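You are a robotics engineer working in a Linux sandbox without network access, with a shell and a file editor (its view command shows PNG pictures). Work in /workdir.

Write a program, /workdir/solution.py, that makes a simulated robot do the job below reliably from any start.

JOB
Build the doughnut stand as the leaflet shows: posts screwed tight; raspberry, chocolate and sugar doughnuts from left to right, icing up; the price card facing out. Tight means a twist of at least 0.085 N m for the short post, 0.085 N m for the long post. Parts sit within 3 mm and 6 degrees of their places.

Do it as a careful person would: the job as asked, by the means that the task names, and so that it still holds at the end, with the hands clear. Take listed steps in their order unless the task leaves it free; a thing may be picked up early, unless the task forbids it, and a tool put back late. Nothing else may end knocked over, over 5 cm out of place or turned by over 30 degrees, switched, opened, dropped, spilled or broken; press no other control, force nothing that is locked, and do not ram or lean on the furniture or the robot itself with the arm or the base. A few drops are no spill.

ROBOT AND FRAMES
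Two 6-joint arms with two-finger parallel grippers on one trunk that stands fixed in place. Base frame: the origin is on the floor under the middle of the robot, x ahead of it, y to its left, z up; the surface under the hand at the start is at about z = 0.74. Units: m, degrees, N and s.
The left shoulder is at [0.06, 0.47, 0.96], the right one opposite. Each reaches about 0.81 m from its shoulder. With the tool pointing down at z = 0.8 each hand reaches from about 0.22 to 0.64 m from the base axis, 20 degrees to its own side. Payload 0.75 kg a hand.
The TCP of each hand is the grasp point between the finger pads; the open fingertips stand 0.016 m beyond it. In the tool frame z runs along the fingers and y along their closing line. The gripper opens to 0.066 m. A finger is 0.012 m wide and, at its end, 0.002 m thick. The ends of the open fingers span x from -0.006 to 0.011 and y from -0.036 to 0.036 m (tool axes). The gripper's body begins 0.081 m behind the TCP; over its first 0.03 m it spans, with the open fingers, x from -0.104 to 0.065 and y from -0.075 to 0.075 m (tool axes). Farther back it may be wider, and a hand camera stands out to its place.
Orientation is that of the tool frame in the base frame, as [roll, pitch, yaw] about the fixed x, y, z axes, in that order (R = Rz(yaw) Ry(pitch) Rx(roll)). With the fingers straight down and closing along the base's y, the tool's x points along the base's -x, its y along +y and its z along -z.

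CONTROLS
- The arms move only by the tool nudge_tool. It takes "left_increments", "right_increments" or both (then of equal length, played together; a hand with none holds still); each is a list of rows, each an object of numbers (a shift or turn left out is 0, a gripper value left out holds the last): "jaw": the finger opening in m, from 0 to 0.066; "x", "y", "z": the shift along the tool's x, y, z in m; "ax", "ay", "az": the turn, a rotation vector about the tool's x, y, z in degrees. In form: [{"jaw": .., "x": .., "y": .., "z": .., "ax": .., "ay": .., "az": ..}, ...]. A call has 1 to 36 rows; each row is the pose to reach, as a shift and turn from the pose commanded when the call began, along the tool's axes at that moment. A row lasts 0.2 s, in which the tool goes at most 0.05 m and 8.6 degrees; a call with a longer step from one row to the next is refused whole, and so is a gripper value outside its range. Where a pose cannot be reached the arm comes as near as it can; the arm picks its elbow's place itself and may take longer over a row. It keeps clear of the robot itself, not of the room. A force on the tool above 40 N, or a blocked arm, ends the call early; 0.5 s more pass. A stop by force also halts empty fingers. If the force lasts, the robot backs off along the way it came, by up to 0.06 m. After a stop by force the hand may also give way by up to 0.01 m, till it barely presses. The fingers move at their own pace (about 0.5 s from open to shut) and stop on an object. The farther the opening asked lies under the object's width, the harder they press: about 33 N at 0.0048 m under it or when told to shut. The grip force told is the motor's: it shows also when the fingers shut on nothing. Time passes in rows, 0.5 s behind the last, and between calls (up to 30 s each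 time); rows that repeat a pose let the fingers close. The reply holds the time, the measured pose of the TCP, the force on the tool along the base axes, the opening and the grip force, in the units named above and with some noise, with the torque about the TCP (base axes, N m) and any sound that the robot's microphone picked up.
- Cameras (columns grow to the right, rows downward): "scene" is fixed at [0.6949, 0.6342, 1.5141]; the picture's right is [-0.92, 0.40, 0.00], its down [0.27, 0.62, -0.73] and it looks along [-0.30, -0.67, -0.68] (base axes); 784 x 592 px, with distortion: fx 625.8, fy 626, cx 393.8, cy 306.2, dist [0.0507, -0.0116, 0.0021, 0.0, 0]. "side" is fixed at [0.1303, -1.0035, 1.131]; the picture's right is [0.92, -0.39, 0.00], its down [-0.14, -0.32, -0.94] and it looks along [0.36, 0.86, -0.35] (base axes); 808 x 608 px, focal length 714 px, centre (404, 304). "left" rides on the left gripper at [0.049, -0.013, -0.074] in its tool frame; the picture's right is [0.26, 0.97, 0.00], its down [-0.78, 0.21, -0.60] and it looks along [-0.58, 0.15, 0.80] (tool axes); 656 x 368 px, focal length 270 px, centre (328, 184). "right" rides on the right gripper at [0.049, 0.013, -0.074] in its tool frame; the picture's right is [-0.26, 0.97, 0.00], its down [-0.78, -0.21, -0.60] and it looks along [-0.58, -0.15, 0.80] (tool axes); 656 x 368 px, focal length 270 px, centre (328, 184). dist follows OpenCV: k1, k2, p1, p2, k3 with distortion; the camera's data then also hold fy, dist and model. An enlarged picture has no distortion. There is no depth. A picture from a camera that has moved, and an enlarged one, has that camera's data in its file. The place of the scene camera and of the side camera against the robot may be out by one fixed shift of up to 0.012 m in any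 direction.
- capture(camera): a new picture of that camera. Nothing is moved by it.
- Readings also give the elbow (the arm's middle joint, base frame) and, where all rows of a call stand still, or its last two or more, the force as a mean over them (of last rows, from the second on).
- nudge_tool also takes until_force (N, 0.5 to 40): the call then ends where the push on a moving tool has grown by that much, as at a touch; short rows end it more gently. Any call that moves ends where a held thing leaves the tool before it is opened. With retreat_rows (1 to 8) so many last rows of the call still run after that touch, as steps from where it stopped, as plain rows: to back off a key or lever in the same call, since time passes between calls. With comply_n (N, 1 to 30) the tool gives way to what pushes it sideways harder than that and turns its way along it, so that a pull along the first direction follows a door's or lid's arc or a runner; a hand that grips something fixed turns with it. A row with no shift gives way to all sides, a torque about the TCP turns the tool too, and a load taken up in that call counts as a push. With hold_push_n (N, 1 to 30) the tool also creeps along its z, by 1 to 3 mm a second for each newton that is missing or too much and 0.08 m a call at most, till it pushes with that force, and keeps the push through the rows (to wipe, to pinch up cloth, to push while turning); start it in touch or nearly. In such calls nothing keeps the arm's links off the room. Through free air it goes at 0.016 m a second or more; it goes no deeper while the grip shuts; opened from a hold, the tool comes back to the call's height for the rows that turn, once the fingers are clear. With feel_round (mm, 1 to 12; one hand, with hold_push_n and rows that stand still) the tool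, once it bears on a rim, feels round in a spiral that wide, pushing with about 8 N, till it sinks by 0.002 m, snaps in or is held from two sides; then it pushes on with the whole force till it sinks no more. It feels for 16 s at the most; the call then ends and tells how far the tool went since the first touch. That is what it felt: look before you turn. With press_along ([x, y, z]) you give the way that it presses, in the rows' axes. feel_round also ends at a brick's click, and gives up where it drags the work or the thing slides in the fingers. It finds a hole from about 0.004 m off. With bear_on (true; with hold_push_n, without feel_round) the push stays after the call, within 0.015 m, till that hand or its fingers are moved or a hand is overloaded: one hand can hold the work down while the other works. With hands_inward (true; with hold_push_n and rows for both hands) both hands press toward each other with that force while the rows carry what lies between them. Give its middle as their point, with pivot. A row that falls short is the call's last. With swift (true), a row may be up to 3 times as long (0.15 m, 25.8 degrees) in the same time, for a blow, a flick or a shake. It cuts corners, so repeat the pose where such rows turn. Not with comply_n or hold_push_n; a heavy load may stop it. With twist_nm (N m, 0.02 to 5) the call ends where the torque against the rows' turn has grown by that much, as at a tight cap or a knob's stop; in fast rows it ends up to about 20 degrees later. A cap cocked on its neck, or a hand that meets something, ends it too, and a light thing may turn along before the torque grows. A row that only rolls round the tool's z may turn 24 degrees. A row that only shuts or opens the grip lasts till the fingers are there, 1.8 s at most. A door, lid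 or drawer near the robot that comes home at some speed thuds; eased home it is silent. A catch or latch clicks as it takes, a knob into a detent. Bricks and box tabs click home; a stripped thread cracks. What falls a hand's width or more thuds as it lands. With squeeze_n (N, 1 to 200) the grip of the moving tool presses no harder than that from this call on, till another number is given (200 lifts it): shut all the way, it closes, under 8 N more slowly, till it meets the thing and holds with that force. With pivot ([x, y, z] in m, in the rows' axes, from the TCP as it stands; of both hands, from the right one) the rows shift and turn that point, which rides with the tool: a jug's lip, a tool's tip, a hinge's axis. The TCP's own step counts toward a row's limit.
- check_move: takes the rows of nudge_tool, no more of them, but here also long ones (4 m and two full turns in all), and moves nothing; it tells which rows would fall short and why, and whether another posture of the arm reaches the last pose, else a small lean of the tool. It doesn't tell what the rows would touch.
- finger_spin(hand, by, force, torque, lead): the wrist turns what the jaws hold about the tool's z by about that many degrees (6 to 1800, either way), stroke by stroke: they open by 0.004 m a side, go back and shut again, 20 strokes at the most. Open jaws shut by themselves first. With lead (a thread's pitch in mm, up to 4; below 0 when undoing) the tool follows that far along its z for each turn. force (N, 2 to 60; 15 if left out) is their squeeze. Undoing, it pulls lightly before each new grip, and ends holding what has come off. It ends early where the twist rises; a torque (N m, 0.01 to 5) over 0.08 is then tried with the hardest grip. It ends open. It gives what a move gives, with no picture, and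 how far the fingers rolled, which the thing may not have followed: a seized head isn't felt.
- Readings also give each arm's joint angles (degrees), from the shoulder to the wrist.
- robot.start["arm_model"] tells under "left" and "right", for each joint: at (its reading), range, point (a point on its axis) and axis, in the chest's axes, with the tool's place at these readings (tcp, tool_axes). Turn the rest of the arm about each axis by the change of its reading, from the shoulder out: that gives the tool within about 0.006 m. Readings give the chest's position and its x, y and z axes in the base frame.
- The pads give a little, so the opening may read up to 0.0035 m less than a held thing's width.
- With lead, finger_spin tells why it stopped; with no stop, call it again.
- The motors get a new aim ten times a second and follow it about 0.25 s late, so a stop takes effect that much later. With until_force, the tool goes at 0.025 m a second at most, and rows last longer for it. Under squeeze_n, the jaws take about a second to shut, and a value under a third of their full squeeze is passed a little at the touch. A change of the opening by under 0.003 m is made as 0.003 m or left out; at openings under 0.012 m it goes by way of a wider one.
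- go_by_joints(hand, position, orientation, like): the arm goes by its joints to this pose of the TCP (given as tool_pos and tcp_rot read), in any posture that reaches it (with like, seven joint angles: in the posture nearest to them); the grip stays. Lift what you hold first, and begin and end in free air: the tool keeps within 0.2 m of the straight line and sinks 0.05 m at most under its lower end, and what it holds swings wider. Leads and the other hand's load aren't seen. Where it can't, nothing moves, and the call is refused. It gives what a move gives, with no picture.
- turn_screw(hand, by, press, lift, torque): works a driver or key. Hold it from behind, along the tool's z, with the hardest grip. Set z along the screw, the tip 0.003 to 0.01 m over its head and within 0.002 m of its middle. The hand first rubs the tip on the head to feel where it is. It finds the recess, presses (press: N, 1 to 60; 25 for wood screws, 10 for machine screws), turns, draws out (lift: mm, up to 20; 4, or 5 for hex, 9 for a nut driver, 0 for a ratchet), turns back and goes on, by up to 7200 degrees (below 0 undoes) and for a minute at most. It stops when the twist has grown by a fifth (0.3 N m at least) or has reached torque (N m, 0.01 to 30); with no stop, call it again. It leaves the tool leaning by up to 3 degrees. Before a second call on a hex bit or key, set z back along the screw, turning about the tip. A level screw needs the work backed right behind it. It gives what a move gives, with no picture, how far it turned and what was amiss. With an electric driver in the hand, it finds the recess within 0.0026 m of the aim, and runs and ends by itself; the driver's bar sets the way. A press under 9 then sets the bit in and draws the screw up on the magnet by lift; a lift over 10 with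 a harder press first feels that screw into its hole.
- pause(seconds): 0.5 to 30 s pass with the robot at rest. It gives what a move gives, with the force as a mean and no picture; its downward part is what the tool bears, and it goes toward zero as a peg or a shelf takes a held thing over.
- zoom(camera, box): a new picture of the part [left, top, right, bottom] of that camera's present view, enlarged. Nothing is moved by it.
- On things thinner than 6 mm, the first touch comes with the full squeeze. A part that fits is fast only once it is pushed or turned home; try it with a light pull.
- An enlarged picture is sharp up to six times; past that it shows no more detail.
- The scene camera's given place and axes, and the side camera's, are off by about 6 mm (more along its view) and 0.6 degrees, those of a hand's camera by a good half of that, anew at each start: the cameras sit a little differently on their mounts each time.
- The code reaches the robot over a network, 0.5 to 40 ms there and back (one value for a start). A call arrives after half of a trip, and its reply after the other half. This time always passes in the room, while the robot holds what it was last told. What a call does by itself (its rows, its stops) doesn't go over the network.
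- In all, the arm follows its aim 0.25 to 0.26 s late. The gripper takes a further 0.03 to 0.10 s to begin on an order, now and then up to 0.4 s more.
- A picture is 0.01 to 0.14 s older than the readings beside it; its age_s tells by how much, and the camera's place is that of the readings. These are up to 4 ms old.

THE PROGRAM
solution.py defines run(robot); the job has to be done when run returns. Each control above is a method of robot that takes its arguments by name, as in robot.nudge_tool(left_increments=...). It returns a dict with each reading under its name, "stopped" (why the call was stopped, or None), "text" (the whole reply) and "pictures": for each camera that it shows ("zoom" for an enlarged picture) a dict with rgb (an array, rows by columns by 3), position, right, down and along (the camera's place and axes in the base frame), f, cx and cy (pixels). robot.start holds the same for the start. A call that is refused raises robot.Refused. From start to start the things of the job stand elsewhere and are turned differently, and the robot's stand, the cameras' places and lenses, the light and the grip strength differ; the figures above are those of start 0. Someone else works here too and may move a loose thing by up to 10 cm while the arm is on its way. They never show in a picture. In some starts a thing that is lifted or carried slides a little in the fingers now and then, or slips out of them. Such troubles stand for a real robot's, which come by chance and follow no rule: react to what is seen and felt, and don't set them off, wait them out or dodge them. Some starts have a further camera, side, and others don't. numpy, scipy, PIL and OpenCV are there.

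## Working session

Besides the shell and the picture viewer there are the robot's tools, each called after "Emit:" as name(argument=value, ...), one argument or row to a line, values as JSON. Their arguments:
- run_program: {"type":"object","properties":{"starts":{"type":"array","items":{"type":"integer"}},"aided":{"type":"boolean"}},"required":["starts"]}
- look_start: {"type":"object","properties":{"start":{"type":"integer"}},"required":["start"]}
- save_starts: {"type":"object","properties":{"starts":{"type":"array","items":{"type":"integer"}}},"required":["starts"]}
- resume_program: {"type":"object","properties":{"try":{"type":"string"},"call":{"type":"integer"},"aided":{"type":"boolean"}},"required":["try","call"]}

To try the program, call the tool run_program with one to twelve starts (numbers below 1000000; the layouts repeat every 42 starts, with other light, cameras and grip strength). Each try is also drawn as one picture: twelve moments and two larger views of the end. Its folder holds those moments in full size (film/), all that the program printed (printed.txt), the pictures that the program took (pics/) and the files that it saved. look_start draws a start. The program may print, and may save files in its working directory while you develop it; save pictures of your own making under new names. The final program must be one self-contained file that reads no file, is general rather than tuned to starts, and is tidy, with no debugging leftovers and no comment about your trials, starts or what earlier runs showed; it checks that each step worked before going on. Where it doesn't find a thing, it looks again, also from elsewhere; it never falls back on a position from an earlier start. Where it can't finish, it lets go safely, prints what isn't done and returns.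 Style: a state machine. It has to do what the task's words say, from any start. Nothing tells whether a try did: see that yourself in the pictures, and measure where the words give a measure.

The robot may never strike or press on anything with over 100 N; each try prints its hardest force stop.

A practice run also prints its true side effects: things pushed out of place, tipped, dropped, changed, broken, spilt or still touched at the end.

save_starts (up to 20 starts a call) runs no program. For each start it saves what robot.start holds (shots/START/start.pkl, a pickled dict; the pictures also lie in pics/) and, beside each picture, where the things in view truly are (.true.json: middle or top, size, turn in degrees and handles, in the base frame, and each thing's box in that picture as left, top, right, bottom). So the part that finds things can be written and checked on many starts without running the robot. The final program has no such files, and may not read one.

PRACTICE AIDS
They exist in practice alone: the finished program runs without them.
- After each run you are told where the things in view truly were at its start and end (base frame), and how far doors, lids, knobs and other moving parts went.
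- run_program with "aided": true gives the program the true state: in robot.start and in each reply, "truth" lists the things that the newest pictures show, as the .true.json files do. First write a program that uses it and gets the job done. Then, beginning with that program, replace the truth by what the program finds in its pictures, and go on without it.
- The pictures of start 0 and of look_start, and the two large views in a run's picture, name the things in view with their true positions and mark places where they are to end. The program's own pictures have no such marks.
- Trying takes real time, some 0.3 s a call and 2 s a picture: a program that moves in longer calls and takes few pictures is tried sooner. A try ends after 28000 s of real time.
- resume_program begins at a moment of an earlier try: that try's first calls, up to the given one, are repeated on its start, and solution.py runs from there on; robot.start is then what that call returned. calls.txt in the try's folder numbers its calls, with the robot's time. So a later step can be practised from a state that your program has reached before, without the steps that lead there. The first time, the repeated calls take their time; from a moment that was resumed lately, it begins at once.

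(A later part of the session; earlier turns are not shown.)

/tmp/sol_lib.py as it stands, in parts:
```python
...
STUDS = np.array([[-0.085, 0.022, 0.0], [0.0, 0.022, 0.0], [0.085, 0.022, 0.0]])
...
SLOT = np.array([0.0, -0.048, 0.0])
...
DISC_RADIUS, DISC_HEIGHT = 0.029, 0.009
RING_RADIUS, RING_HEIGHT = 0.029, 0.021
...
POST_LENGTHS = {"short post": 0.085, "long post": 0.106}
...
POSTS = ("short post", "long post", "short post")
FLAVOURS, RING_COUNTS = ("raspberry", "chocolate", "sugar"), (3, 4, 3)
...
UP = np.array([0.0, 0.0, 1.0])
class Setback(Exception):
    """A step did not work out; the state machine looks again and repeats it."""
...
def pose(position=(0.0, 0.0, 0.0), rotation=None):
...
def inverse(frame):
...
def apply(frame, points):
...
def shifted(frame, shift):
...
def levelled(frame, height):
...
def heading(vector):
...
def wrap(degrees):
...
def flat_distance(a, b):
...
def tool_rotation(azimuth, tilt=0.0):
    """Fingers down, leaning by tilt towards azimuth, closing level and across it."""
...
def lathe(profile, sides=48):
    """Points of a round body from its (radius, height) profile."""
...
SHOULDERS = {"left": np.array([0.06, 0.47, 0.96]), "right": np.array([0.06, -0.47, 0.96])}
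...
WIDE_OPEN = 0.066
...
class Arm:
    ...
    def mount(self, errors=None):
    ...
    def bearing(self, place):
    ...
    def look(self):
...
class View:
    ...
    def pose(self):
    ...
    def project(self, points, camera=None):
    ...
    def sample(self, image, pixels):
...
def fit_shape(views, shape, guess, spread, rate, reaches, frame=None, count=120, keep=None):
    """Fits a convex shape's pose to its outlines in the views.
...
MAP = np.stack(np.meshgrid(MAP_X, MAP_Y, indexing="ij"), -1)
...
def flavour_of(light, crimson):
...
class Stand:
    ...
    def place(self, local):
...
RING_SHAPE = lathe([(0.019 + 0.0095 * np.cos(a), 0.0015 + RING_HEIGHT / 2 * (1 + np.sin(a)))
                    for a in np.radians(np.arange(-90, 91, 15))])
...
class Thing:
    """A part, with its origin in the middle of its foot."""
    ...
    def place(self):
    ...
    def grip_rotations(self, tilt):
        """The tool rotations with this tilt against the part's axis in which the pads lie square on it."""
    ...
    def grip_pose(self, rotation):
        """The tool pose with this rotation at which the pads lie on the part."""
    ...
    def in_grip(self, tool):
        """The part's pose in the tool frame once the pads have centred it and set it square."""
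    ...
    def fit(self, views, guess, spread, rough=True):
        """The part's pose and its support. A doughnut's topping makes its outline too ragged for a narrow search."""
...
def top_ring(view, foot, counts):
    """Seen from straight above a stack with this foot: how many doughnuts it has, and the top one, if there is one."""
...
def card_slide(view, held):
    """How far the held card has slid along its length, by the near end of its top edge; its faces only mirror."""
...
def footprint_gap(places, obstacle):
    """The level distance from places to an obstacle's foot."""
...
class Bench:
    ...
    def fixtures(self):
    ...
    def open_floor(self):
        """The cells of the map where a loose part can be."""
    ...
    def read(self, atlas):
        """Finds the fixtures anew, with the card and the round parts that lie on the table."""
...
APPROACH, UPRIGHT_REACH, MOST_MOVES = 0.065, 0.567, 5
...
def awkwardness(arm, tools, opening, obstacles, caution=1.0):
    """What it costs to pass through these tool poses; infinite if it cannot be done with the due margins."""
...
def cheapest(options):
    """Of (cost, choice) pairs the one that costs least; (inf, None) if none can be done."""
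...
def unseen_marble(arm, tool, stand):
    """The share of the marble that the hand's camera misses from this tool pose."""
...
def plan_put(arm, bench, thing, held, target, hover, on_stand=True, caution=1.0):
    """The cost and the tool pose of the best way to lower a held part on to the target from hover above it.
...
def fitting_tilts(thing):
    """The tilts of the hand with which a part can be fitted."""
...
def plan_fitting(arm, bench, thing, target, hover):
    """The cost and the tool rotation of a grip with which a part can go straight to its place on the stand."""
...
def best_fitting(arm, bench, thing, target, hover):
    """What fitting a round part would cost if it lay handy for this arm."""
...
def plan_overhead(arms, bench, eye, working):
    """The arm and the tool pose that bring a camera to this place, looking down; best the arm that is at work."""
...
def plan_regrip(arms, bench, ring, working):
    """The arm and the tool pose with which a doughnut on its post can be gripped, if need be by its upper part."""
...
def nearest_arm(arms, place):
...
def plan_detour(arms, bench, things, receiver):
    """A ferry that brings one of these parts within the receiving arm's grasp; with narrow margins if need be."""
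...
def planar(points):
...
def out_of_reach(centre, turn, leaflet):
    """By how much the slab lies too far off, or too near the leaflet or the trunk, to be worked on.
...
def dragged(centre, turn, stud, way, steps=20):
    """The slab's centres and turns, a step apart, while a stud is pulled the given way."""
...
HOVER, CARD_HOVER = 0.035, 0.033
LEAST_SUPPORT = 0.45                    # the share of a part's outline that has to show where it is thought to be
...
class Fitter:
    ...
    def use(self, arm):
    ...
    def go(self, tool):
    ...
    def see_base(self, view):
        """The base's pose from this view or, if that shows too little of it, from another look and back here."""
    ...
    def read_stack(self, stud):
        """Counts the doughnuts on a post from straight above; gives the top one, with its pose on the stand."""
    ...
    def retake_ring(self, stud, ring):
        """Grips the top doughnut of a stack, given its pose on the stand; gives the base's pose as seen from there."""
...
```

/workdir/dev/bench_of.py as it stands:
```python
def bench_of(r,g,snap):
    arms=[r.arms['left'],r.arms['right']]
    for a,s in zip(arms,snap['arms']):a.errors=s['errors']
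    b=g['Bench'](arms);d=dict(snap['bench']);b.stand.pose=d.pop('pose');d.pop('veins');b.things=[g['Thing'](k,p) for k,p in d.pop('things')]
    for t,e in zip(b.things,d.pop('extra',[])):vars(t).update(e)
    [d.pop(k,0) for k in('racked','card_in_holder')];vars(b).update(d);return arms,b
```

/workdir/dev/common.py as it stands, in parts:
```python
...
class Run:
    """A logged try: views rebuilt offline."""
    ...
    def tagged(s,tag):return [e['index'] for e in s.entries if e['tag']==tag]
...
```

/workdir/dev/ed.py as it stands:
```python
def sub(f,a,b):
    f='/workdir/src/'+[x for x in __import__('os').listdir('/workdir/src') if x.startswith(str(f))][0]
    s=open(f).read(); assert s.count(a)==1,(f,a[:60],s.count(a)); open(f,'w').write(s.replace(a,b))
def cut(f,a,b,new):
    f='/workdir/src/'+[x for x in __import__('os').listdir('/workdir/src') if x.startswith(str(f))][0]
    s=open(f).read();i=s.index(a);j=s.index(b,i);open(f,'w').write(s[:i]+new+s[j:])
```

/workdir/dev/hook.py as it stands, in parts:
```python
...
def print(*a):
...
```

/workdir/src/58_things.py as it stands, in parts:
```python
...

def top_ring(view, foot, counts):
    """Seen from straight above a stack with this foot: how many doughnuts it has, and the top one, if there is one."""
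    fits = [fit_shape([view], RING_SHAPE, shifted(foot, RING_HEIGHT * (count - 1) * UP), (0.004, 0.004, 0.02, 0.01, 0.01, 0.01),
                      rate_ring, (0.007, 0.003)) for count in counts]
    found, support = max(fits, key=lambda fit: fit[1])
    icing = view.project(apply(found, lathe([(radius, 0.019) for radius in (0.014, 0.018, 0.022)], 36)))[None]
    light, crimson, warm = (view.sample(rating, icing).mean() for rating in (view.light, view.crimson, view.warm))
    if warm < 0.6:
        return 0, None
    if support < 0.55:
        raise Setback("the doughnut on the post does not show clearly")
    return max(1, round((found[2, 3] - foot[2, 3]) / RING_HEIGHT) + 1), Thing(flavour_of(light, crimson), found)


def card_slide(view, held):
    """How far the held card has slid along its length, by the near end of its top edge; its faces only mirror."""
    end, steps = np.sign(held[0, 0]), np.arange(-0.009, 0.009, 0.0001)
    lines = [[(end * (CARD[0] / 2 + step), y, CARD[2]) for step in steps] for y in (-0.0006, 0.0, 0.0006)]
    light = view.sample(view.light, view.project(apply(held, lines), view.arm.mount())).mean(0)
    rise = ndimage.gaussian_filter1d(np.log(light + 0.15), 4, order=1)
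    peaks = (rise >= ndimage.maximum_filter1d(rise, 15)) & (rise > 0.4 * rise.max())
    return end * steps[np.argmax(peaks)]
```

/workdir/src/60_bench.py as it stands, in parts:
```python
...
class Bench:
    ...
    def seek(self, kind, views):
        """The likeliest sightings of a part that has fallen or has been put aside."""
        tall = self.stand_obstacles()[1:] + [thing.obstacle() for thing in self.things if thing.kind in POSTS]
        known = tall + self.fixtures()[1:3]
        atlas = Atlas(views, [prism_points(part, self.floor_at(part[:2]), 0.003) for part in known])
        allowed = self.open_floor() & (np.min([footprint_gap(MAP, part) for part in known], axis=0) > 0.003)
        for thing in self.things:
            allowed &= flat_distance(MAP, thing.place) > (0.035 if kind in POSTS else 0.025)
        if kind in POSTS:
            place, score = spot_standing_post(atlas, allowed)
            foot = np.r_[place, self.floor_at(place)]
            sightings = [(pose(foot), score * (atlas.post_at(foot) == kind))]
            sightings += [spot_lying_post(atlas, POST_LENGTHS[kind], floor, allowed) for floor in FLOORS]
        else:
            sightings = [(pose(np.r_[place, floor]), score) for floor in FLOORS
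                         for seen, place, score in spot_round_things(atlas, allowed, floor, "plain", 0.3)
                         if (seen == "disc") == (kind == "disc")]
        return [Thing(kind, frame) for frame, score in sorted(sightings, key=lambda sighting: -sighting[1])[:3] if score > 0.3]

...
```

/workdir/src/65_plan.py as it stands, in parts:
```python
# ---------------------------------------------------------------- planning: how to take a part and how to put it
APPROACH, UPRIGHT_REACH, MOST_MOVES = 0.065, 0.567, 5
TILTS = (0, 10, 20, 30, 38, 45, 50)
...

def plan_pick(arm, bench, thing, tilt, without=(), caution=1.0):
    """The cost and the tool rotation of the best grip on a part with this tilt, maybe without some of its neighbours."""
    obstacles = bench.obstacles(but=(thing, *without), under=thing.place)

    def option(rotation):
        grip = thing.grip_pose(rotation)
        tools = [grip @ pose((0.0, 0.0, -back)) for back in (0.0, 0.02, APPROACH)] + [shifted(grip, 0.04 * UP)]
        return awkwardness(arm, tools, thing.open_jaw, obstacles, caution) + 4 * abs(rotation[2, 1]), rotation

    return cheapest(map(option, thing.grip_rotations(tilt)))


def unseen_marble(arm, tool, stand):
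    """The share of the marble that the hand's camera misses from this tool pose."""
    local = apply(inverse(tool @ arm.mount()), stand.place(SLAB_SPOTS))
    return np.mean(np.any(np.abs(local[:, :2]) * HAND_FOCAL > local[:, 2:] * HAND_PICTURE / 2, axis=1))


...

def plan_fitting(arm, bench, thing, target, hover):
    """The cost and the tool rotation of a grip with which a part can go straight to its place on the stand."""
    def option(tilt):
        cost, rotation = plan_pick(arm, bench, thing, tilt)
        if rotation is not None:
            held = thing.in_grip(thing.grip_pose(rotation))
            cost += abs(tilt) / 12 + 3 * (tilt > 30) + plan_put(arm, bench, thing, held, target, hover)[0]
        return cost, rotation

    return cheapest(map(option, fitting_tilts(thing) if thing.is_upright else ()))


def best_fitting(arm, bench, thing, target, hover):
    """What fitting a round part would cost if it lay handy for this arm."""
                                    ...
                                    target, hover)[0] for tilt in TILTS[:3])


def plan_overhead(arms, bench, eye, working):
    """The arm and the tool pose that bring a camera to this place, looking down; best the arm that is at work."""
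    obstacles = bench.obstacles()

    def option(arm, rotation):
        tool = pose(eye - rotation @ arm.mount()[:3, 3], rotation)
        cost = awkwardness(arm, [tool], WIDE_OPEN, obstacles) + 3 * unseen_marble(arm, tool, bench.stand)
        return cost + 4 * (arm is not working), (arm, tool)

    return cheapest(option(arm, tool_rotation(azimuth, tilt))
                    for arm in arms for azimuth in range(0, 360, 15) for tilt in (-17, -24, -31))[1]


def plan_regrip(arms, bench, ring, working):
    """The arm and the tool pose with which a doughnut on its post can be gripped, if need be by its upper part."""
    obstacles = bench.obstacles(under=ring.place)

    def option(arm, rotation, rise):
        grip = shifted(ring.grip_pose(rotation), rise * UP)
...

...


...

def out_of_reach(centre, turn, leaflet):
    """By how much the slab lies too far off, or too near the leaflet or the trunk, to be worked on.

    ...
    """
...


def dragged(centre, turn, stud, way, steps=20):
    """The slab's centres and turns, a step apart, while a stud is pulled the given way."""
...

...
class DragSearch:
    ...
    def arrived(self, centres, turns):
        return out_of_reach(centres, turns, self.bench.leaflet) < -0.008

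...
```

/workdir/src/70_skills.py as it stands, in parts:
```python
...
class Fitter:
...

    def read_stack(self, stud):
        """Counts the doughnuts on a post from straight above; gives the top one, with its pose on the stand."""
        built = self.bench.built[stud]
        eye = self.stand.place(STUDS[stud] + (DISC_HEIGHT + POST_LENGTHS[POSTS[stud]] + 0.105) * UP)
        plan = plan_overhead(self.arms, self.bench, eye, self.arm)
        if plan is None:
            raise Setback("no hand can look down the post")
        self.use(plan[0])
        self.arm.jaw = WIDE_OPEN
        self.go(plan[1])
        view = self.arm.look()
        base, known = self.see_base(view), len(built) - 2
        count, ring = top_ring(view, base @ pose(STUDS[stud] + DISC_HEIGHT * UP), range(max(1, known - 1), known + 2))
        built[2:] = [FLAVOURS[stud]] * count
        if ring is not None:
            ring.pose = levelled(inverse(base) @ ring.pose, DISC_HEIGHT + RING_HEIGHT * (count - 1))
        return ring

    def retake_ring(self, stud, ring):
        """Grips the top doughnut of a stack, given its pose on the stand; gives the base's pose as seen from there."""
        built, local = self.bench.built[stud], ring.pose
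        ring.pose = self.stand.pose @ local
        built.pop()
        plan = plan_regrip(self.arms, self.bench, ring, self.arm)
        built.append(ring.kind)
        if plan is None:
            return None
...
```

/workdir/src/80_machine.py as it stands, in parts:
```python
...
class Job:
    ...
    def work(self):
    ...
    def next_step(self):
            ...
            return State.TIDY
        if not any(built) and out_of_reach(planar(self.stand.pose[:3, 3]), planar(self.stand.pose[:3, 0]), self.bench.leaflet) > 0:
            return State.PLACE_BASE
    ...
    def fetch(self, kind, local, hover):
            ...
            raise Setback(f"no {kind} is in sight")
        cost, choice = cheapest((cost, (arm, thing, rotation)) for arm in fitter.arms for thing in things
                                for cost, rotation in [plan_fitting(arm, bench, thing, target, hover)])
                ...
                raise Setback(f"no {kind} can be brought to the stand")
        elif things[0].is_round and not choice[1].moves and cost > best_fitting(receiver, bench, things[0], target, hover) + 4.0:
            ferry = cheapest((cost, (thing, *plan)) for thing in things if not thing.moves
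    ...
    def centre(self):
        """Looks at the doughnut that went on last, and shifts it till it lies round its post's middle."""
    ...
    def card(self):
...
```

```bash
cd /workdir && cat src/10_head.py src/35_room.py src/45_atlas.py; grep -n "JOINT_LOW =\|JOINT_LOW,\|JOINT_HIGH =" src/30_arm.py
```

```text
"""Builds the doughnut stand of the leaflet."""
from enum import Enum, auto

import cv2
import numpy as np
from scipy import ndimage
from scipy.optimize import least_squares
from scipy.spatial.transform import Rotation

# ---------------------------------------------------------------- the parts (m)
TABLE = 0.740
TRAY = TABLE + 0.006
SLAB = np.array([0.270, 0.130, 0.025])
MARBLE = TABLE + 0.028
# Places on the stand: origin in the middle of the marble's top, -y towards the customer.
STUDS = np.array([[-0.085, 0.022, 0.0], [0.0, 0.022, 0.0], [0.085, 0.022, 0.0]])
STUD_HEIGHT = 0.017
SLOT = np.array([0.0, -0.048, 0.0])
BRASS = np.array([0.074, 0.012, 0.011])
DISC_RADIUS, DISC_HEIGHT = 0.029, 0.009
RING_RADIUS, RING_HEIGHT = 0.029, 0.021
POST_RADIUS, FERRULE = 0.007, 0.011
POST_LENGTHS = {"short post": 0.085, "long post": 0.106}
THREAD_START = DISC_HEIGHT + 0.004      # a post's foot over the marble when its thread begins to bite
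THREAD_TURNS, THREAD_PITCH = 4.0, 0.001
CARD = np.array([0.060, 0.003, 0.046])
RACK, RACK_HOLES, RACK_FLOOR = np.array([0.180, 0.060, 0.030]), (-0.06, 0.0, 0.06), 0.008
HOLDER, HOLDER_FLOOR = np.array([0.076, 0.052, 0.012]), 0.012
LEAFLET, LEAFLET_LEAN = np.array([0.43, 0.30]), 0.25
# What goes on each stud, from left to right as the customer sees it.
POSTS = ("short post", "long post", "short post")
FLAVOURS, RING_COUNTS = ("raspberry", "chocolate", "sugar"), (3, 4, 3)
PART_COUNTS = {"disc": 3, "short post": 2, "long post": 1, "card": 1, **dict(zip(FLAVOURS, RING_COUNTS))}
UP = np.array([0.0, 0.0, 1.0])


class Setback(Exception):
    """A step did not work out; the state machine looks again and repeats it."""


# ---------------------------------------------------------------- keeping clear
def prism(centre, top, half=(0.0, 0.0), radius=0.0, yaw=0.0, slope=0.0):
    """An obstacle from the table up to top: a box grown by radius, leaning along its x by slope."""
    return np.array([centre[0], centre[1], top, half[0], half[1], radius,
                     np.cos(np.radians(yaw)), np.sin(np.radians(yaw)), slope])


def clearance(points, obstacles):
    """The least distance from points (..., n, 3) to the obstacles; below zero inside one."""
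    if not len(obstacles):
        return np.full(points.shape[:-2], 1.0)
    x, y, top, half_x, half_y, radius, cos, sin, slope = np.array(obstacles, np.float32).T
    points = points.astype(np.float32)
    dx, dy, z = points[..., 0:1] - x, points[..., 1:2] - y, points[..., 2:3]
    along = np.abs(dx * cos + dy * sin - slope * (z - TABLE)) - half_x
    across = np.abs(dy * cos - dx * sin) - half_y
    beside = np.hypot(np.maximum(along, 0), np.maximum(across, 0)) + np.minimum(np.maximum(along, across), 0) - radius
    gap = np.hypot(np.maximum(beside, 0), np.maximum(z - top, 0)) + np.minimum(np.maximum(beside, z - top), 0)
    return gap.min(axis=(-1, -2))


def prism_points(part, bottom, margin):
    """Points all round an upright obstacle, from this height up."""
    x, y, top, half_x, half_y, radius, cos, sin, _ = part
    corners = block((-half_x, -half_y, bottom), (half_x, half_y, top + margin))
    points = corners[:, None] + lathe([(radius + margin, 0.0)], 12)
    return apply(pose((x, y, 0.0), rot_z(heading((cos, sin)))), points.reshape(-1, 3))


GROUND = prism((0.5, 0.0), TRAY, (2.0, 2.0))
TRUNK = [prism((0.0, 0.0), 0.85, (0.18, 0.64))] + [prism(shoulder, 0.90, radius=0.115) for shoulder in SHOULDERS.values()]


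def moving_points(arm):
    points = hand_points(arm.opening)
    return points if arm.load is None else np.vstack([points, arm.load])


def raised(arm, tool, height):
    """Joints for this pose lifted to a height, drawn in towards the shoulder as far as that needs."""
    inward = np.r_[arm.shoulder[:2] - tool[:2, 3], 0.0] / flat_distance(arm.shoulder, tool[:3, 3])
    for pull in np.arange(0.0, 0.2, 0.01):
        q = arm.joints_for(shifted(tool, pull * inward + max(0.0, height - tool[2, 3]) * UP))
        if q is not None:
            return q
    return None


def route_clearance(arm, corners, obstacles):
    """By how much a route keeps more than its due distance, which is less near its two ends."""
    points, route = moving_points(arm), [arm.q]
    for corner in corners:
        route += list(np.linspace(route[-1], corner, int(np.abs(corner - route[-1]).max() / 2.0) + 2)[1:])
    tools = [arm.tool_at(q) for q in route]
    gaps = np.array([clearance(apply(tool, points), obstacles) for tool in tools])
    places = np.array([tool[:3, 3] for tool in tools])
    due = np.full(len(route), 0.025)
    for end in (0, -1):
        due = np.minimum(due, gaps[end] - 0.003 + 0.2 * np.maximum(np.linalg.norm(places - places[end], axis=1) - 0.04, 0))
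    return np.min(gaps - due)


def travel(arm, goal, obstacles, speed=0.2):
    """Takes the arm to these joints by the lowest route that is clear."""
    if goal is None:
        raise Setback(f"a pose is out of the {arm.hand} arm's reach")
    obstacles, routes = list(obstacles) + [GROUND], []
    for height in (0.0, 0.82, 0.86, 0.90, 0.94, 0.98, 1.04, 1.10):
        corners = [raised(arm, arm.tool, height), raised(arm, arm.tool_at(goal), height), goal] if height else [goal]
        if any(corner is None for corner in corners):
            continue
        routes.append((route_clearance(arm, corners, obstacles), corners))
        if routes[-1][0] >= 0:
            break
    spare, corners = max(routes, key=lambda route: route[0])
    if spare < -0.015:
        raise Setback(f"the {arm.hand} arm has no clear route")
    arm.glide(corners, speed)


def tool_seeing(arm, target, distance, rotation, row=110):
    """The tool pose with this rotation from which the target shows in the given row, midway across."""
    ray = np.array([0.0, (row - 184) / 270, 1.0])
    return pose(target - rotation @ apply(arm.mount(), distance * ray / np.linalg.norm(ray)), rotation)


def viewpoint(arm, target, distance, obstacles, turn=0.0, least_tilt=-10):
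    """Joints from which the hand's camera looks at the target as steeply as it can; None if it cannot."""
    for tilt in range(least_tilt, 51, 10):
        tool = tool_seeing(arm, target, distance, tool_rotation(arm.bearing(target), tilt) @ rot_z(turn))
        q = arm.joints_for(tool)
        if q is not None and q[4] > 12 and clearance(apply(tool, moving_points(arm)), obstacles) > 0.02:
            return q
    return None


# ---------------------------------------------------------------- the table seen from above
CELL = 0.004
MAP_X, MAP_Y = np.arange(0.12, 0.96, CELL), np.arange(-0.80, 0.80, CELL)
MAP = np.stack(np.meshgrid(MAP_X, MAP_Y, indexing="ij"), -1)


class Atlas:
    """Views laid over one another on a map of the table, but for what they show of the hidden shapes."""

    def __init__(self, views, hidden=()):
        self.views, self.merits = views, [view.merit() * view.beside(hidden) for view in views]

    def merge(self, images, height):
        """The sum of an image for each view, as they fall on the map at this height."""
        total = np.zeros(MAP.shape[:2], np.float32)
        cells = np.array([[0, CELL, MAP_X[0]], [CELL, 0, MAP_Y[0]], [0, 0, height], [0, 0, 1]])
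        for view, merit, image in zip(self.views, self.merits, images):
            lens = np.array([[view.focal, 0, view.centre[0]], [0, view.focal, view.centre[1]], [0, 0, 1]])
            total += cv2.warpPerspective(image * merit, lens @ inverse(view.pose)[:3] @ cells, total.shape[::-1],
                                         flags=cv2.INTER_LINEAR | cv2.WARP_INVERSE_MAP)
        return total

    def coverage(self, height):
        return self.merge([1.0] * len(self.views), height)

    def layer(self, rating, height):
        """The mean of one of the views' ratings, for things at this height."""
        return self.merge((getattr(view, rating) for view in self.views), height) / (self.coverage(height) + 1e-3)

    def nearest(self, place, count):
        """The views that see this place best."""
        merits = [view.sample(merit, view.project(np.reshape(place, (1, 1, 3)))).sum()
                  for view, merit in zip(self.views, self.merits)]
        return [self.views[k] for k in np.argsort(merits)[::-1][:count]]

    def sees_past(self, point):
        """Whether views show the bare table, tray or marble behind this point."""
        pixels = [view.project(point[None])[None] for view in self.views]
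        return sum(view.sample(view.plain * view.open, pixel)[0, 0] for view, pixel in zip(self.views, pixels)) > 0.8

    def post_at(self, foot):
        """The kind of post that stands with its foot here, if any does."""
        if not self.sees_past(foot + 0.068 * UP):
            return "short post" if self.sees_past(foot + 0.096 * UP) else "long post"
        return None


def kernel_grid(half):
    axis = np.arange(-round(half / CELL), round(half / CELL) + 1) * CELL
    return np.stack(np.meshgrid(axis, axis, indexing="ij"), -1)


def box_kernel(size, yaw, half=0.17, offset=(0.0, 0.0)):
    local = kernel_grid(half) @ rot_z(yaw)[:2, :2] - offset
    return np.all(np.abs(local) <= np.asarray(size)[:2] / 2, axis=-1).astype(np.float32)


def border_kernel(size, yaw, half=0.17):
    return box_kernel(size[:2] + 0.05, yaw, half) - box_kernel(size[:2] + 0.016, yaw, half)


def ring_kernel(inner, outer):
    radius = np.linalg.norm(kernel_grid(outer + CELL), axis=-1)
    return (ramp(radius, inner - CELL / 2, inner + CELL / 2) * ramp(radius, outer + CELL / 2, outer - CELL / 2)).astype(np.float32)


def correlate(layer, kernel):
    return cv2.filter2D(layer.astype(np.float32), -1, kernel / kernel.sum(), borderType=cv2.BORDER_CONSTANT)


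def peak_of(score):
    index = np.unravel_index(score.argmax(), score.shape)
    return MAP[index], score[index]


def at_place(layer, places):
    cells = np.rint((np.asarray(places)[..., :2] - MAP[0, 0]) / CELL).astype(int)
    return layer[np.clip(cells[..., 0], 0, len(MAP_X) - 1), np.clip(cells[..., 1], 0, len(MAP_Y) - 1)]


def spot_slab(atlas):
    """Rough pose of the white slab with its brass slot, and a score of the match."""
    white = np.maximum(atlas.layer("white", MARBLE), atlas.layer("brass", MARBLE))
    ground, brass = atlas.layer("ground", MARBLE), atlas.layer("brass", MARBLE + BRASS[2])
    best = (None, 0.0)
    for yaw in range(0, 180, 5):
        shape = (correlate(white - 2 * ground, box_kernel(SLAB, yaw))
                 + 0.5 * correlate(ground - white, border_kernel(SLAB, yaw)))
        for turn in (yaw, yaw - 180):
            slot = correlate(brass, box_kernel(BRASS[:2] + 0.016, turn, 0.09, SLOT[:2]))
            place, score = peak_of(shape * ramp(slot, 0.02, 0.15) + 0.3 * slot)
            if score > best[1]:
                best = (pose(np.r_[place, MARBLE], rot_z(turn)), score)
    return best


def spot_block(size, inside, outside, allowed):
    """Pose on the table of a block of this size, from layers that rate its top and its surroundings, and a score."""
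    best = (None, 0.0)
    for yaw in range(-180, 0, 4):
        half = size[0] / 2 + 0.04
        score = correlate(inside, box_kernel(size, yaw, half)) * correlate(outside, border_kernel(size, yaw, half))
        place, score = peak_of(score * allowed)
        if score > best[1]:
            best = (pose(np.r_[place, TABLE], rot_z(yaw)), score)
    return best


def spot_standing_post(atlas, allowed):
    """The place where wood most likely stands tall, and a score of the match."""
    wood = np.min([atlas.layer("warm", TABLE + height) for height in (0.045, 0.06, 0.075)], axis=0)
    return peak_of(correlate(wood, ring_kernel(-CELL, 0.005)) * allowed)


def spot_lying_post(atlas, length, floor, allowed):
    """The pose of a post of this length that lies on this floor, and a score of the match."""
    height = floor + POST_RADIUS
    size = np.array([length, 2 * POST_RADIUS])
    middle, score = spot_block(size, atlas.layer("warm", height), atlas.layer("plain", height), allowed)
    if middle is None:
        return None, 0.0
    brass = ndimage.maximum_filter(atlas.layer("brass", height), 5)
    ends = [pose(np.r_[middle[:2, 3], height], middle[:3, :3] @ rot_y(turn)) @ pose(-length / 2 * UP) for turn in (90, -90)]
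    return max(ends, key=lambda end: at_place(brass, apply(end, FERRULE / 2 * UP))), score


def spot_leaflet(atlas):
    """The middle of the leaflet's foot, with x pointing behind it."""
    paper, table = 1 - atlas.layer("ground", TABLE), atlas.layer("table", TABLE)
    size, best = np.array([0.09, LEAFLET[0] - 0.01]), (None, -1.0)
    for yaw in range(-21, 22, 3):
        behind = correlate(paper, box_kernel(size, yaw, 0.26, (size[0] / 2, 0.0)))
        ahead = correlate(table, box_kernel((0.016, size[1]), yaw, 0.26, (-0.008, 0.0)))
        beside = sum(correlate(table, box_kernel((0.02, 0.02), yaw, 0.26, (0.01, side * (size[1] / 2 + 0.012))))
                     for side in (-1, 1))
        place, score = peak_of(behind ** 2 * (ahead + 0.2 * beside) * (np.abs(MAP[..., 1]) < 0.4) * (MAP[..., 0] < 0.84))
        if score > best[1]:
            best = (pose(np.r_[place, TABLE], rot_z(yaw)), score)
    return best[0]


def largest_patch(layer):
    """The places of the largest connected part of a layer."""
    labels, count = ndimage.label(layer > 0.5)
    return MAP[labels == 1 + np.argmax(np.bincount(labels.ravel())[1:])] if count else MAP[:0, 0]


def spot_tray(atlas):
    places = largest_patch(atlas.layer("tray", TRAY))
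    if len(places) < 200:
        raise Setback("the tray is not in sight")
    centre, size, yaw = cv2.minAreaRect(places.astype(np.float32))
    return prism(centre, (TABLE + TRAY) / 2, np.array(size) / 2 + CELL / 2, yaw=yaw)


def table_margins(atlas):
    """For each cell of the map, how far it lies inside the table's edges."""
    places = largest_patch(ndimage.grey_closing(atlas.layer("ground", TABLE), 3))
    cells = np.rint((places - MAP[0, 0]) / CELL).astype(np.int32)[:, ::-1]
    top = cv2.fillConvexPoly(np.zeros(MAP.shape[:2], np.uint8), cv2.convexHull(cells), 1)
    return CELL * (ndimage.distance_transform_edt(top) - ndimage.distance_transform_edt(1 - top))


def spot_round_things(atlas, allowed, floor=TRAY - 0.002, backdrop="ground", least=0.5):
    """Discs and doughnuts on a floor of the given rating, as (kind, place, score)."""
    middle, low = floor + 0.015, floor + 0.006
    body, beside = ring_kernel(0.013, 0.025), ring_kernel(0.033, 0.041)
    bare = atlas.layer(backdrop, middle)
    light, crimson, warm = (correlate(atlas.layer(rating, middle + 0.004), body)
                            for rating in ("light", "crimson", "warm"))
    rings = correlate(1 - bare, body) ** 2 * (0.3 + 0.7 * correlate(bare, beside)) * ramp(warm + crimson, 0.3, 0.5)
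    discs = (correlate(atlas.layer("dark", low), ring_kernel(0.005, 0.025))
             * (0.3 + 0.7 * correlate(atlas.layer(backdrop, low), beside)))
    score, found = np.maximum(rings, discs) * allowed * (atlas.coverage(middle) > 0.5), []
    while score.max() > least:
        place, peak = peak_of(score)
        kind = "disc" if at_place(discs - rings, place) > 0 else flavour_of(at_place(light, place), at_place(crimson, place))
        found.append((kind, place, peak))
        score[flat_distance(MAP, place) < 0.045] = 0.0
    return found


def flavour_of(light, crimson):
    return "raspberry" if crimson > 0.08 else "sugar" if light > 0.95 else "chocolate"


5:JOINT_LOW = np.array([-110.0, -60.0, 22.0, -100.0, 6.0, -168.0])
6:JOINT_HIGH = np.array([110.0, 69.5, 165.0, 100.0, 121.0, 168.0])
```

```bash
cd /workdir/dev && cat > t62.py <<'E'
from t52 import *
import re
rows=[]
for name in sys.argv[1:]:
  for path in sorted(glob.glob(f'/workdir/runs/{name}*')):
    if not os.path.exists(path+'/log.pkl'):continue
    r=Run(path,globals());vn={n['view']:n for n in r.notes if n['what']=='veins'}
    T=open(path+'/trace.txt').read().splitlines();tagged=r.tagged('read_stack')
    for line in T:
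        m=re.match(r'\d+s c\d+ v(\d+)\s+stack (\d) (\d) (\w+)',line)
        if not m:continue
        v,stud,cnt=int(m[1]),int(m[2]),int(m[3])
        if v not in vn:continue
        base=vn[v]['found'];first=v
        while first-1 in tagged and not any(re.match(rf'\d+s c\d+ v{first-1}\s+stack',l) for l in T):first-=1
        view=r.view(first);foot=base@pose(STUDS[stud]+DISC_HEIGHT*UP);k=cnt or 3
        fits=[fit_shape([view],RING_SHAPE,shifted(foot,RING_HEIGHT*(c-1)*UP),(0.004,0.004,0.02,0.01,0.01,0.01),rate_ring,(0.007,0.003)) for c in range(max(1,k-1),k+2)]
        found,support=max(fits,key=lambda f:f[1])
        icing=view.project(apply(found,lathe([(radius,0.019) for radius in(0.014,0.018,0.022)],36)))[None]
        l,c,w=(view.sample(x,icing).mean() for x in(view.light,view.crimson,view.warm))
        rows.append((stud,cnt,l,c,w,support,(found[2,3]-foot[2,3])/RING_HEIGHT+1-cnt))
        if cnt==0 or support<0.7 or w<0.8:print(path[-12:],first,stud,cnt,'l %.2f c %.2f w %.2f s %.2f dh %.2f'%rows[-1][2:],(inverse(foot)@found)[:2,3]*1e3)
R=np.array(rows)
for s in range(3):
    x=R[(R[:,0]==s)&(R[:,1]>0)];print(s,len(x),'min',x[:,2:].min(0),'max',x[:,2:].max(0))
E
timeout 570 python3 t62.py 039
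```

```text
/039_start13 194 1 0 l 0.40 c 0.00 w 0.20 s 1.00 dh 0.50 [0.81 0.75]
/039_start14 284 0 0 l 0.28 c 0.00 w 0.14 s 1.00 dh 0.41 [ 0.01 -0.57]
/039_start20 268 2 0 l 1.39 c 0.00 w 0.44 s 0.58 dh 2.71 [0.01 1.86]
/039_start27 296 1 0 l 0.30 c 0.00 w 0.18 s 1.00 dh 0.52 [-0.28 -0.81]
0 43 min [ 0.69  0.    0.82  0.86 -0.12] max [1.03 0.43 1.   0.98 0.2 ]
1 47 min [0.4  0.   0.99 0.82 0.06] max [0.68 0.   1.   0.97 0.2 ]
2 32 min [ 1.06  0.    0.84  0.86 -0.23] max [ 2.17  0.    0.99  1.   -0.  ]
```

```bash
cd /workdir/dev && cat > e.py <<'E'
from ed import *
cut(58,"def top_ring(","def card_slide(",'''def top_ring(view, foot, counts):
    """Seen from straight above a stack with this foot: how surely it shows, how many doughnuts it has, and the top one."""
    fits = [fit_shape([view], RING_SHAPE, shifted(foot, RING_HEIGHT * (count - 1) * UP), (0.004, 0.004, 0.02, 0.01, 0.01, 0.01),
                      rate_ring, (0.007, 0.003)) for count in counts]
    found, support = max(fits, key=lambda fit: fit[1])
    icing = view.project(apply(found, lathe([(radius, 0.019) for radius in (0.014, 0.018, 0.022)], 36)))[None]
    light, crimson, warm = (view.sample(rating, icing).mean() for rating in (view.light, view.crimson, view.warm))
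    if warm < 0.6 and light < 0.8:
        return support, 0, None
    return support, max(1, round((found[2, 3] - foot[2, 3]) / RING_HEIGHT) + 1), Thing(flavour_of(light, crimson), found)


''')
cut(65,"def plan_overhead(","def plan_regrip(",'''def plan_overhead(arms, bench, eye, working):
    """Up to four unlike ways (arm and tool pose) to look down from this place; first that of the arm at work."""
    obstacles, ways = bench.obstacles(), []

    def option(arm, rotation):
        tool = pose(eye - rotation @ arm.mount()[:3, 3], rotation)
        cost = awkwardness(arm, [tool], WIDE_OPEN, obstacles) + 3 * unseen_marble(arm, tool, bench.stand)
        return cost + 4 * (arm is not working), (arm, tool)

    options = [option(arm, tool_rotation(azimuth, tilt)) for arm in arms for azimuth in range(0, 360, 15) for tilt in (-17, -24, -31)]
    while len(ways) < 4 and (way := cheapest(options)[1]) is not None:
        ways.append(way)
        options = [(cost + 5 * (arm is way[0]), (arm, tool)) for cost, (arm, tool) in options
                   if arm is not way[0] or tool[:3, 1] @ way[1][:3, 1] < 0.6]
    return ways


''')
cut(70,"    def read_stack(","    def retake_ring(",'''    def read_stack(self, stud):
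        """Counts the doughnuts on a post from straight above; gives the top one, with its pose on the stand.

        Where a view is unclear or shows another count than expected, it takes further ones.
        """
        built, readings = self.bench.built[stud], []
        eye, known = self.stand.place(STUDS[stud] + (DISC_HEIGHT + POST_LENGTHS[POSTS[stud]] + 0.105) * UP), len(built) - 2
        for arm, tool in plan_overhead(self.arms, self.bench, eye, self.arm):
            self.use(arm)
            arm.jaw = WIDE_OPEN
            self.go(tool)
            view = arm.look()
            base = self.see_base(view)
            readings.append((*top_ring(view, base @ pose(STUDS[stud] + DISC_HEIGHT * UP), range(max(1, known - 1), known + 2)), base))
            clear = [count for support, count, *_ in readings if support > 0.75]
            if known in clear or len(clear) > len(set(clear)):
                break
        support, count, ring, base = max(readings, key=lambda reading: reading[0] + 0.2 * (reading[1] == known), default=4 * (0,))
        if support < LEAST_SUPPORT:
            raise Setback("the doughnut on the post does not show clearly")
        built[2:] = [FLAVOURS[stud]] * count
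        if ring is not None:
            ring.pose = levelled(inverse(base) @ ring.pose, DISC_HEIGHT + RING_HEIGHT * (count - 1))
        return ring

''')
cut(65,"def plan_pick(","def unseen_marble(",'''def pick_options(arm, bench, thing, tilt, without=(), caution=1.0):
    """The cost and the tool rotation of each grip on a part with this tilt, maybe without some of its neighbours."""
    obstacles = bench.obstacles(but=(thing, *without), under=thing.place)
    for rotation in thing.grip_rotations(tilt):
        grip = thing.grip_pose(rotation)
        tools = [grip @ pose((0.0, 0.0, -back)) for back in (0.0, 0.02, APPROACH)] + [shifted(grip, 0.04 * UP)]
        yield awkwardness(arm, tools, thing.open_jaw, obstacles, caution) + 4 * abs(rotation[2, 1]), rotation


def plan_pick(arm, bench, thing, tilt, without=(), caution=1.0):
    return cheapest(pick_options(arm, bench, thing, tilt, without, caution))


''')
cut(65,"def plan_fitting(","def best_fitting(",'''def plan_fitting(arm, bench, thing, target, hover, caution=1.0):
    """The cost and the tool rotation of a grip with which a part can go straight to its place on the stand.

    Only for the card does it matter there from which side it was taken.
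    """
    def options(tilt):
        grips = list(pick_options(arm, bench, thing, tilt, caution=caution))
        for cost, rotation in grips if thing.kind == "card" else [cheapest(grips)]:
            if cost < np.inf:
                put = plan_put(arm, bench, thing, thing.in_grip(thing.grip_pose(rotation)), target, hover, caution=caution)[0]
                yield cost + put + abs(tilt) / 12 + 3 * (tilt > 30), rotation

    return cheapest(option for tilt in fitting_tilts(thing) if thing.is_upright for option in options(tilt))


''')
cut(65,"def out_of_reach(","def dragged(",'''def out_of_reach(centre, turn, bench):
    """By how much the slab lies too far off, too near the leaflet or the trunk, or too far turned, to be worked on.

    One of the hands has to stand upright over each stud, and the left one has to bring the posts and the card.
    Its wrist turns less than a full turn, so the card can be brought any way round only if it can be taken both ways.
    """
    places = centre[..., None] + turn[..., None] * planar(np.vstack([STUDS, SLOT]))
    left, right = (places - planar(SHOULDERS[hand]) for hand in ("left", "right"))
    ahead = ((planar(bench.leaflet[:3, 3]) - places) / planar(bench.leaflet[:3, 0])).real
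    reversed_grip = abs(np.angle(-planar(bench.holder[:3, 0]) / planar(bench.holder[:3, 3] - SHOULDERS["left"]), deg=True))
    wrist = np.minimum(np.abs(np.angle(turn[..., None] / left[..., 3:], deg=True)), reversed_grip + 15) - WRIST_REACH
    return np.max([np.minimum(abs(left), abs(right)) - UPRIGHT_REACH, abs(left) - (0.65, 0.65, 0.65, 0.575), 0.08 - ahead,
                   0.235 - places.real, np.broadcast_to(0.002 * wrist, places.shape)], axis=(0, -1))


''')
sub(65,"out_of_reach(centres, turns, self.bench.leaflet)","out_of_reach(centres, turns, self.bench)")
sub(65,"APPROACH, UPRIGHT_REACH, MOST_MOVES = 0.065, 0.567, 5","APPROACH, UPRIGHT_REACH, WRIST_REACH, MOST_MOVES = 0.065, 0.567, 156, 5")
sub(80,"planar(self.stand.pose[:3, 0]), self.bench.leaflet) > 0","planar(self.stand.pose[:3, 0]), self.bench) > 0")
sub(60,"""        allowed = self.open_floor() & (np.min([footprint_gap(MAP, part) for part in known], axis=0) > 0.003)
""","""        allowed = self.open_floor() & (np.min([footprint_gap(MAP, part) for part in known + self.fixtures()[:1]], axis=0) > 0.003)
        allowed &= np.min([flat_distance(MAP, shoulder) for shoulder in SHOULDERS.values()], axis=0) < 0.76
""")
cut(80,"        cost, choice = cheapest((cost, (arm, thing, rotation))","        elif things[0].is_round",'''
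        def fitting(caution):
            return cheapest((cost, (arm, thing, rotation)) for arm in fitter.arms for thing in things
                            for cost, rotation in [plan_fitting(arm, bench, thing, target, hover, caution)])

        (cost, choice), receiver, ferry = fitting(1.0), nearest_arm(fitter.arms, target[:3, 3]), None
        if choice is None:
            ferry = plan_detour(fitter.arms, bench, things, receiver)
            choice = fitting(0.3)[1]
            if ferry is None and choice is None:
                raise Setback(f"no {kind} can be brought to the stand")
''')
E
python3 e.py; sed -n '/def fetch/,/def survey/p' ../src/80_machine.py; cat > t63.py <<'E'
from t52 import *
# for each logged run: is the final base pose still in reach, and can the card be fitted
seen=set()
for path in sorted(glob.glob('/workdir/runs/03[4-9]*'))[::-1]:
    n=int(path.split('start')[-1])%42
    if n in seen or not os.path.exists(path+'/log.pkl'):continue
    r=Run(path,globals());S=[s for s in r.notes if s['what']=='snap' and s['state'] in('DISCS',)]
    if not S:continue
    seen.add(n);arms,b=bench_of(r,globals(),S[-1]);b.built=[['disc',POSTS[k]]+[FLAVOURS[k]]*RING_COUNTS[k] for k in range(3)]
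    b.things=[t for t in b.things if t.kind=='card'];t=b.things[0]
    c,rot=plan_fitting(arms[0],b,t,b.stand.pose@pose(SLOT),CARD_HOVER)
    print(n,'yaw %.0f'%heading(b.stand.pose[:3,0]),'rel %.0f'%wrap(heading(b.stand.pose[:3,0])-arms[0].bearing(b.stand.place(SLOT))),'rev %.0f'%wrap(heading(t.pose[:3,0])+180-arms[0].bearing(t.place)),'oor %.0f'%(1e3*out_of_reach(planar(b.stand.pose[:3,3]),planar(b.stand.pose[:3,0]),b)),'cost %.1f'%c,end=' | ')
E
timeout 550 python3 t63.py
```

```text
    def fetch(self, kind, local, hover):
        """Works towards having a part in the hand that can fit it; tells whether that is now so."""
        fitter, bench = self.fitter, self.bench
        if fitter.thing is not None:
            return True
        things, target = bench.loose(kind), self.stand.pose @ pose(local)
        if not things:
            raise Setback(f"no {kind} is in sight")

        def fitting(caution):
            return cheapest((cost, (arm, thing, rotation)) for arm in fitter.arms for thing in things
                            for cost, rotation in [plan_fitting(arm, bench, thing, target, hover, caution)])

        (cost, choice), receiver, ferry = fitting(1.0), nearest_arm(fitter.arms, target[:3, 3]), None
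        if choice is None:
            ferry = plan_detour(fitter.arms, bench, things, receiver)
            choice = fitting(0.3)[1]
            if ferry is None and choice is None:
                raise Setback(f"no {kind} can be brought to the stand")
        elif things[0].is_round and not choice[1].moves and cost > best_fitting(receiver, bench, things[0], target, hover) + 4.0:
            ferry = cheapest((cost, (thing, *plan)) for thing in things if not thing.moves
                             for cost, plan in [plan_ferry(fitter.arms, bench, thing, receiver)] if plan)[1]
        if ferry is None:
            return fitter.pick(*choice)
        fitter.ferry(*ferry)
        return False

    def survey(self):
5 yaw -88 rel -30 rev 103 oor -14 cost 3.4 | 31 yaw -66 rel -6 rev 127 oor -1 cost 3.2 | 30 yaw 135 rel -176 rev 155 oor 29 cost 5.1 | 28 yaw -14 rel 32 rev 127 oor -7 cost 3.3 | 27 yaw 91 rel 137 rev 105 oor -7 cost 4.2 | 20 yaw -85 rel -27 rev 128 oor -20 cost 3.2 | 14 yaw -102 rel -61 rev 127 oor -12 cost 3.5 | 13 yaw -79 rel -20 rev 133 oor -5 cost 3.3 | 23 yaw -90 rel -30 rev 139 oor -9 cost 3.3 | 2 yaw 63 rel 111 rev 130 oor -7 cost 3.8 | 19 yaw 79 rel 121 rev 136 oor -7 cost 3.7 | 18 yaw 81 rel 121 rev 142 oor -10 cost 3.7 | 12 yaw 92 rel 144 rev 119 oor -11 cost 4.1 | 1 yaw 23 rel 66 rev 125 oor -10 cost 3.5 | 29 yaw -88 rel -47 rev 118 oor -2 cost 3.5 | 25 yaw 129 rel 178 rev 97 oor -13 cost 3.9 | 24 yaw 116 rel 163 rev 112 oor -17 cost 4.0 | 17 yaw -84 rel -27 rev 132 oor -8 cost 3.3 | 26 yaw -1 rel 45 rev 119 oor -11 cost 3.5 | 16 yaw -132 rel -84 rev 136 oor -1 cost 3.5 | 22 yaw -82 rel -22 rev 129 oor -21 cost 3.1 | 
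```

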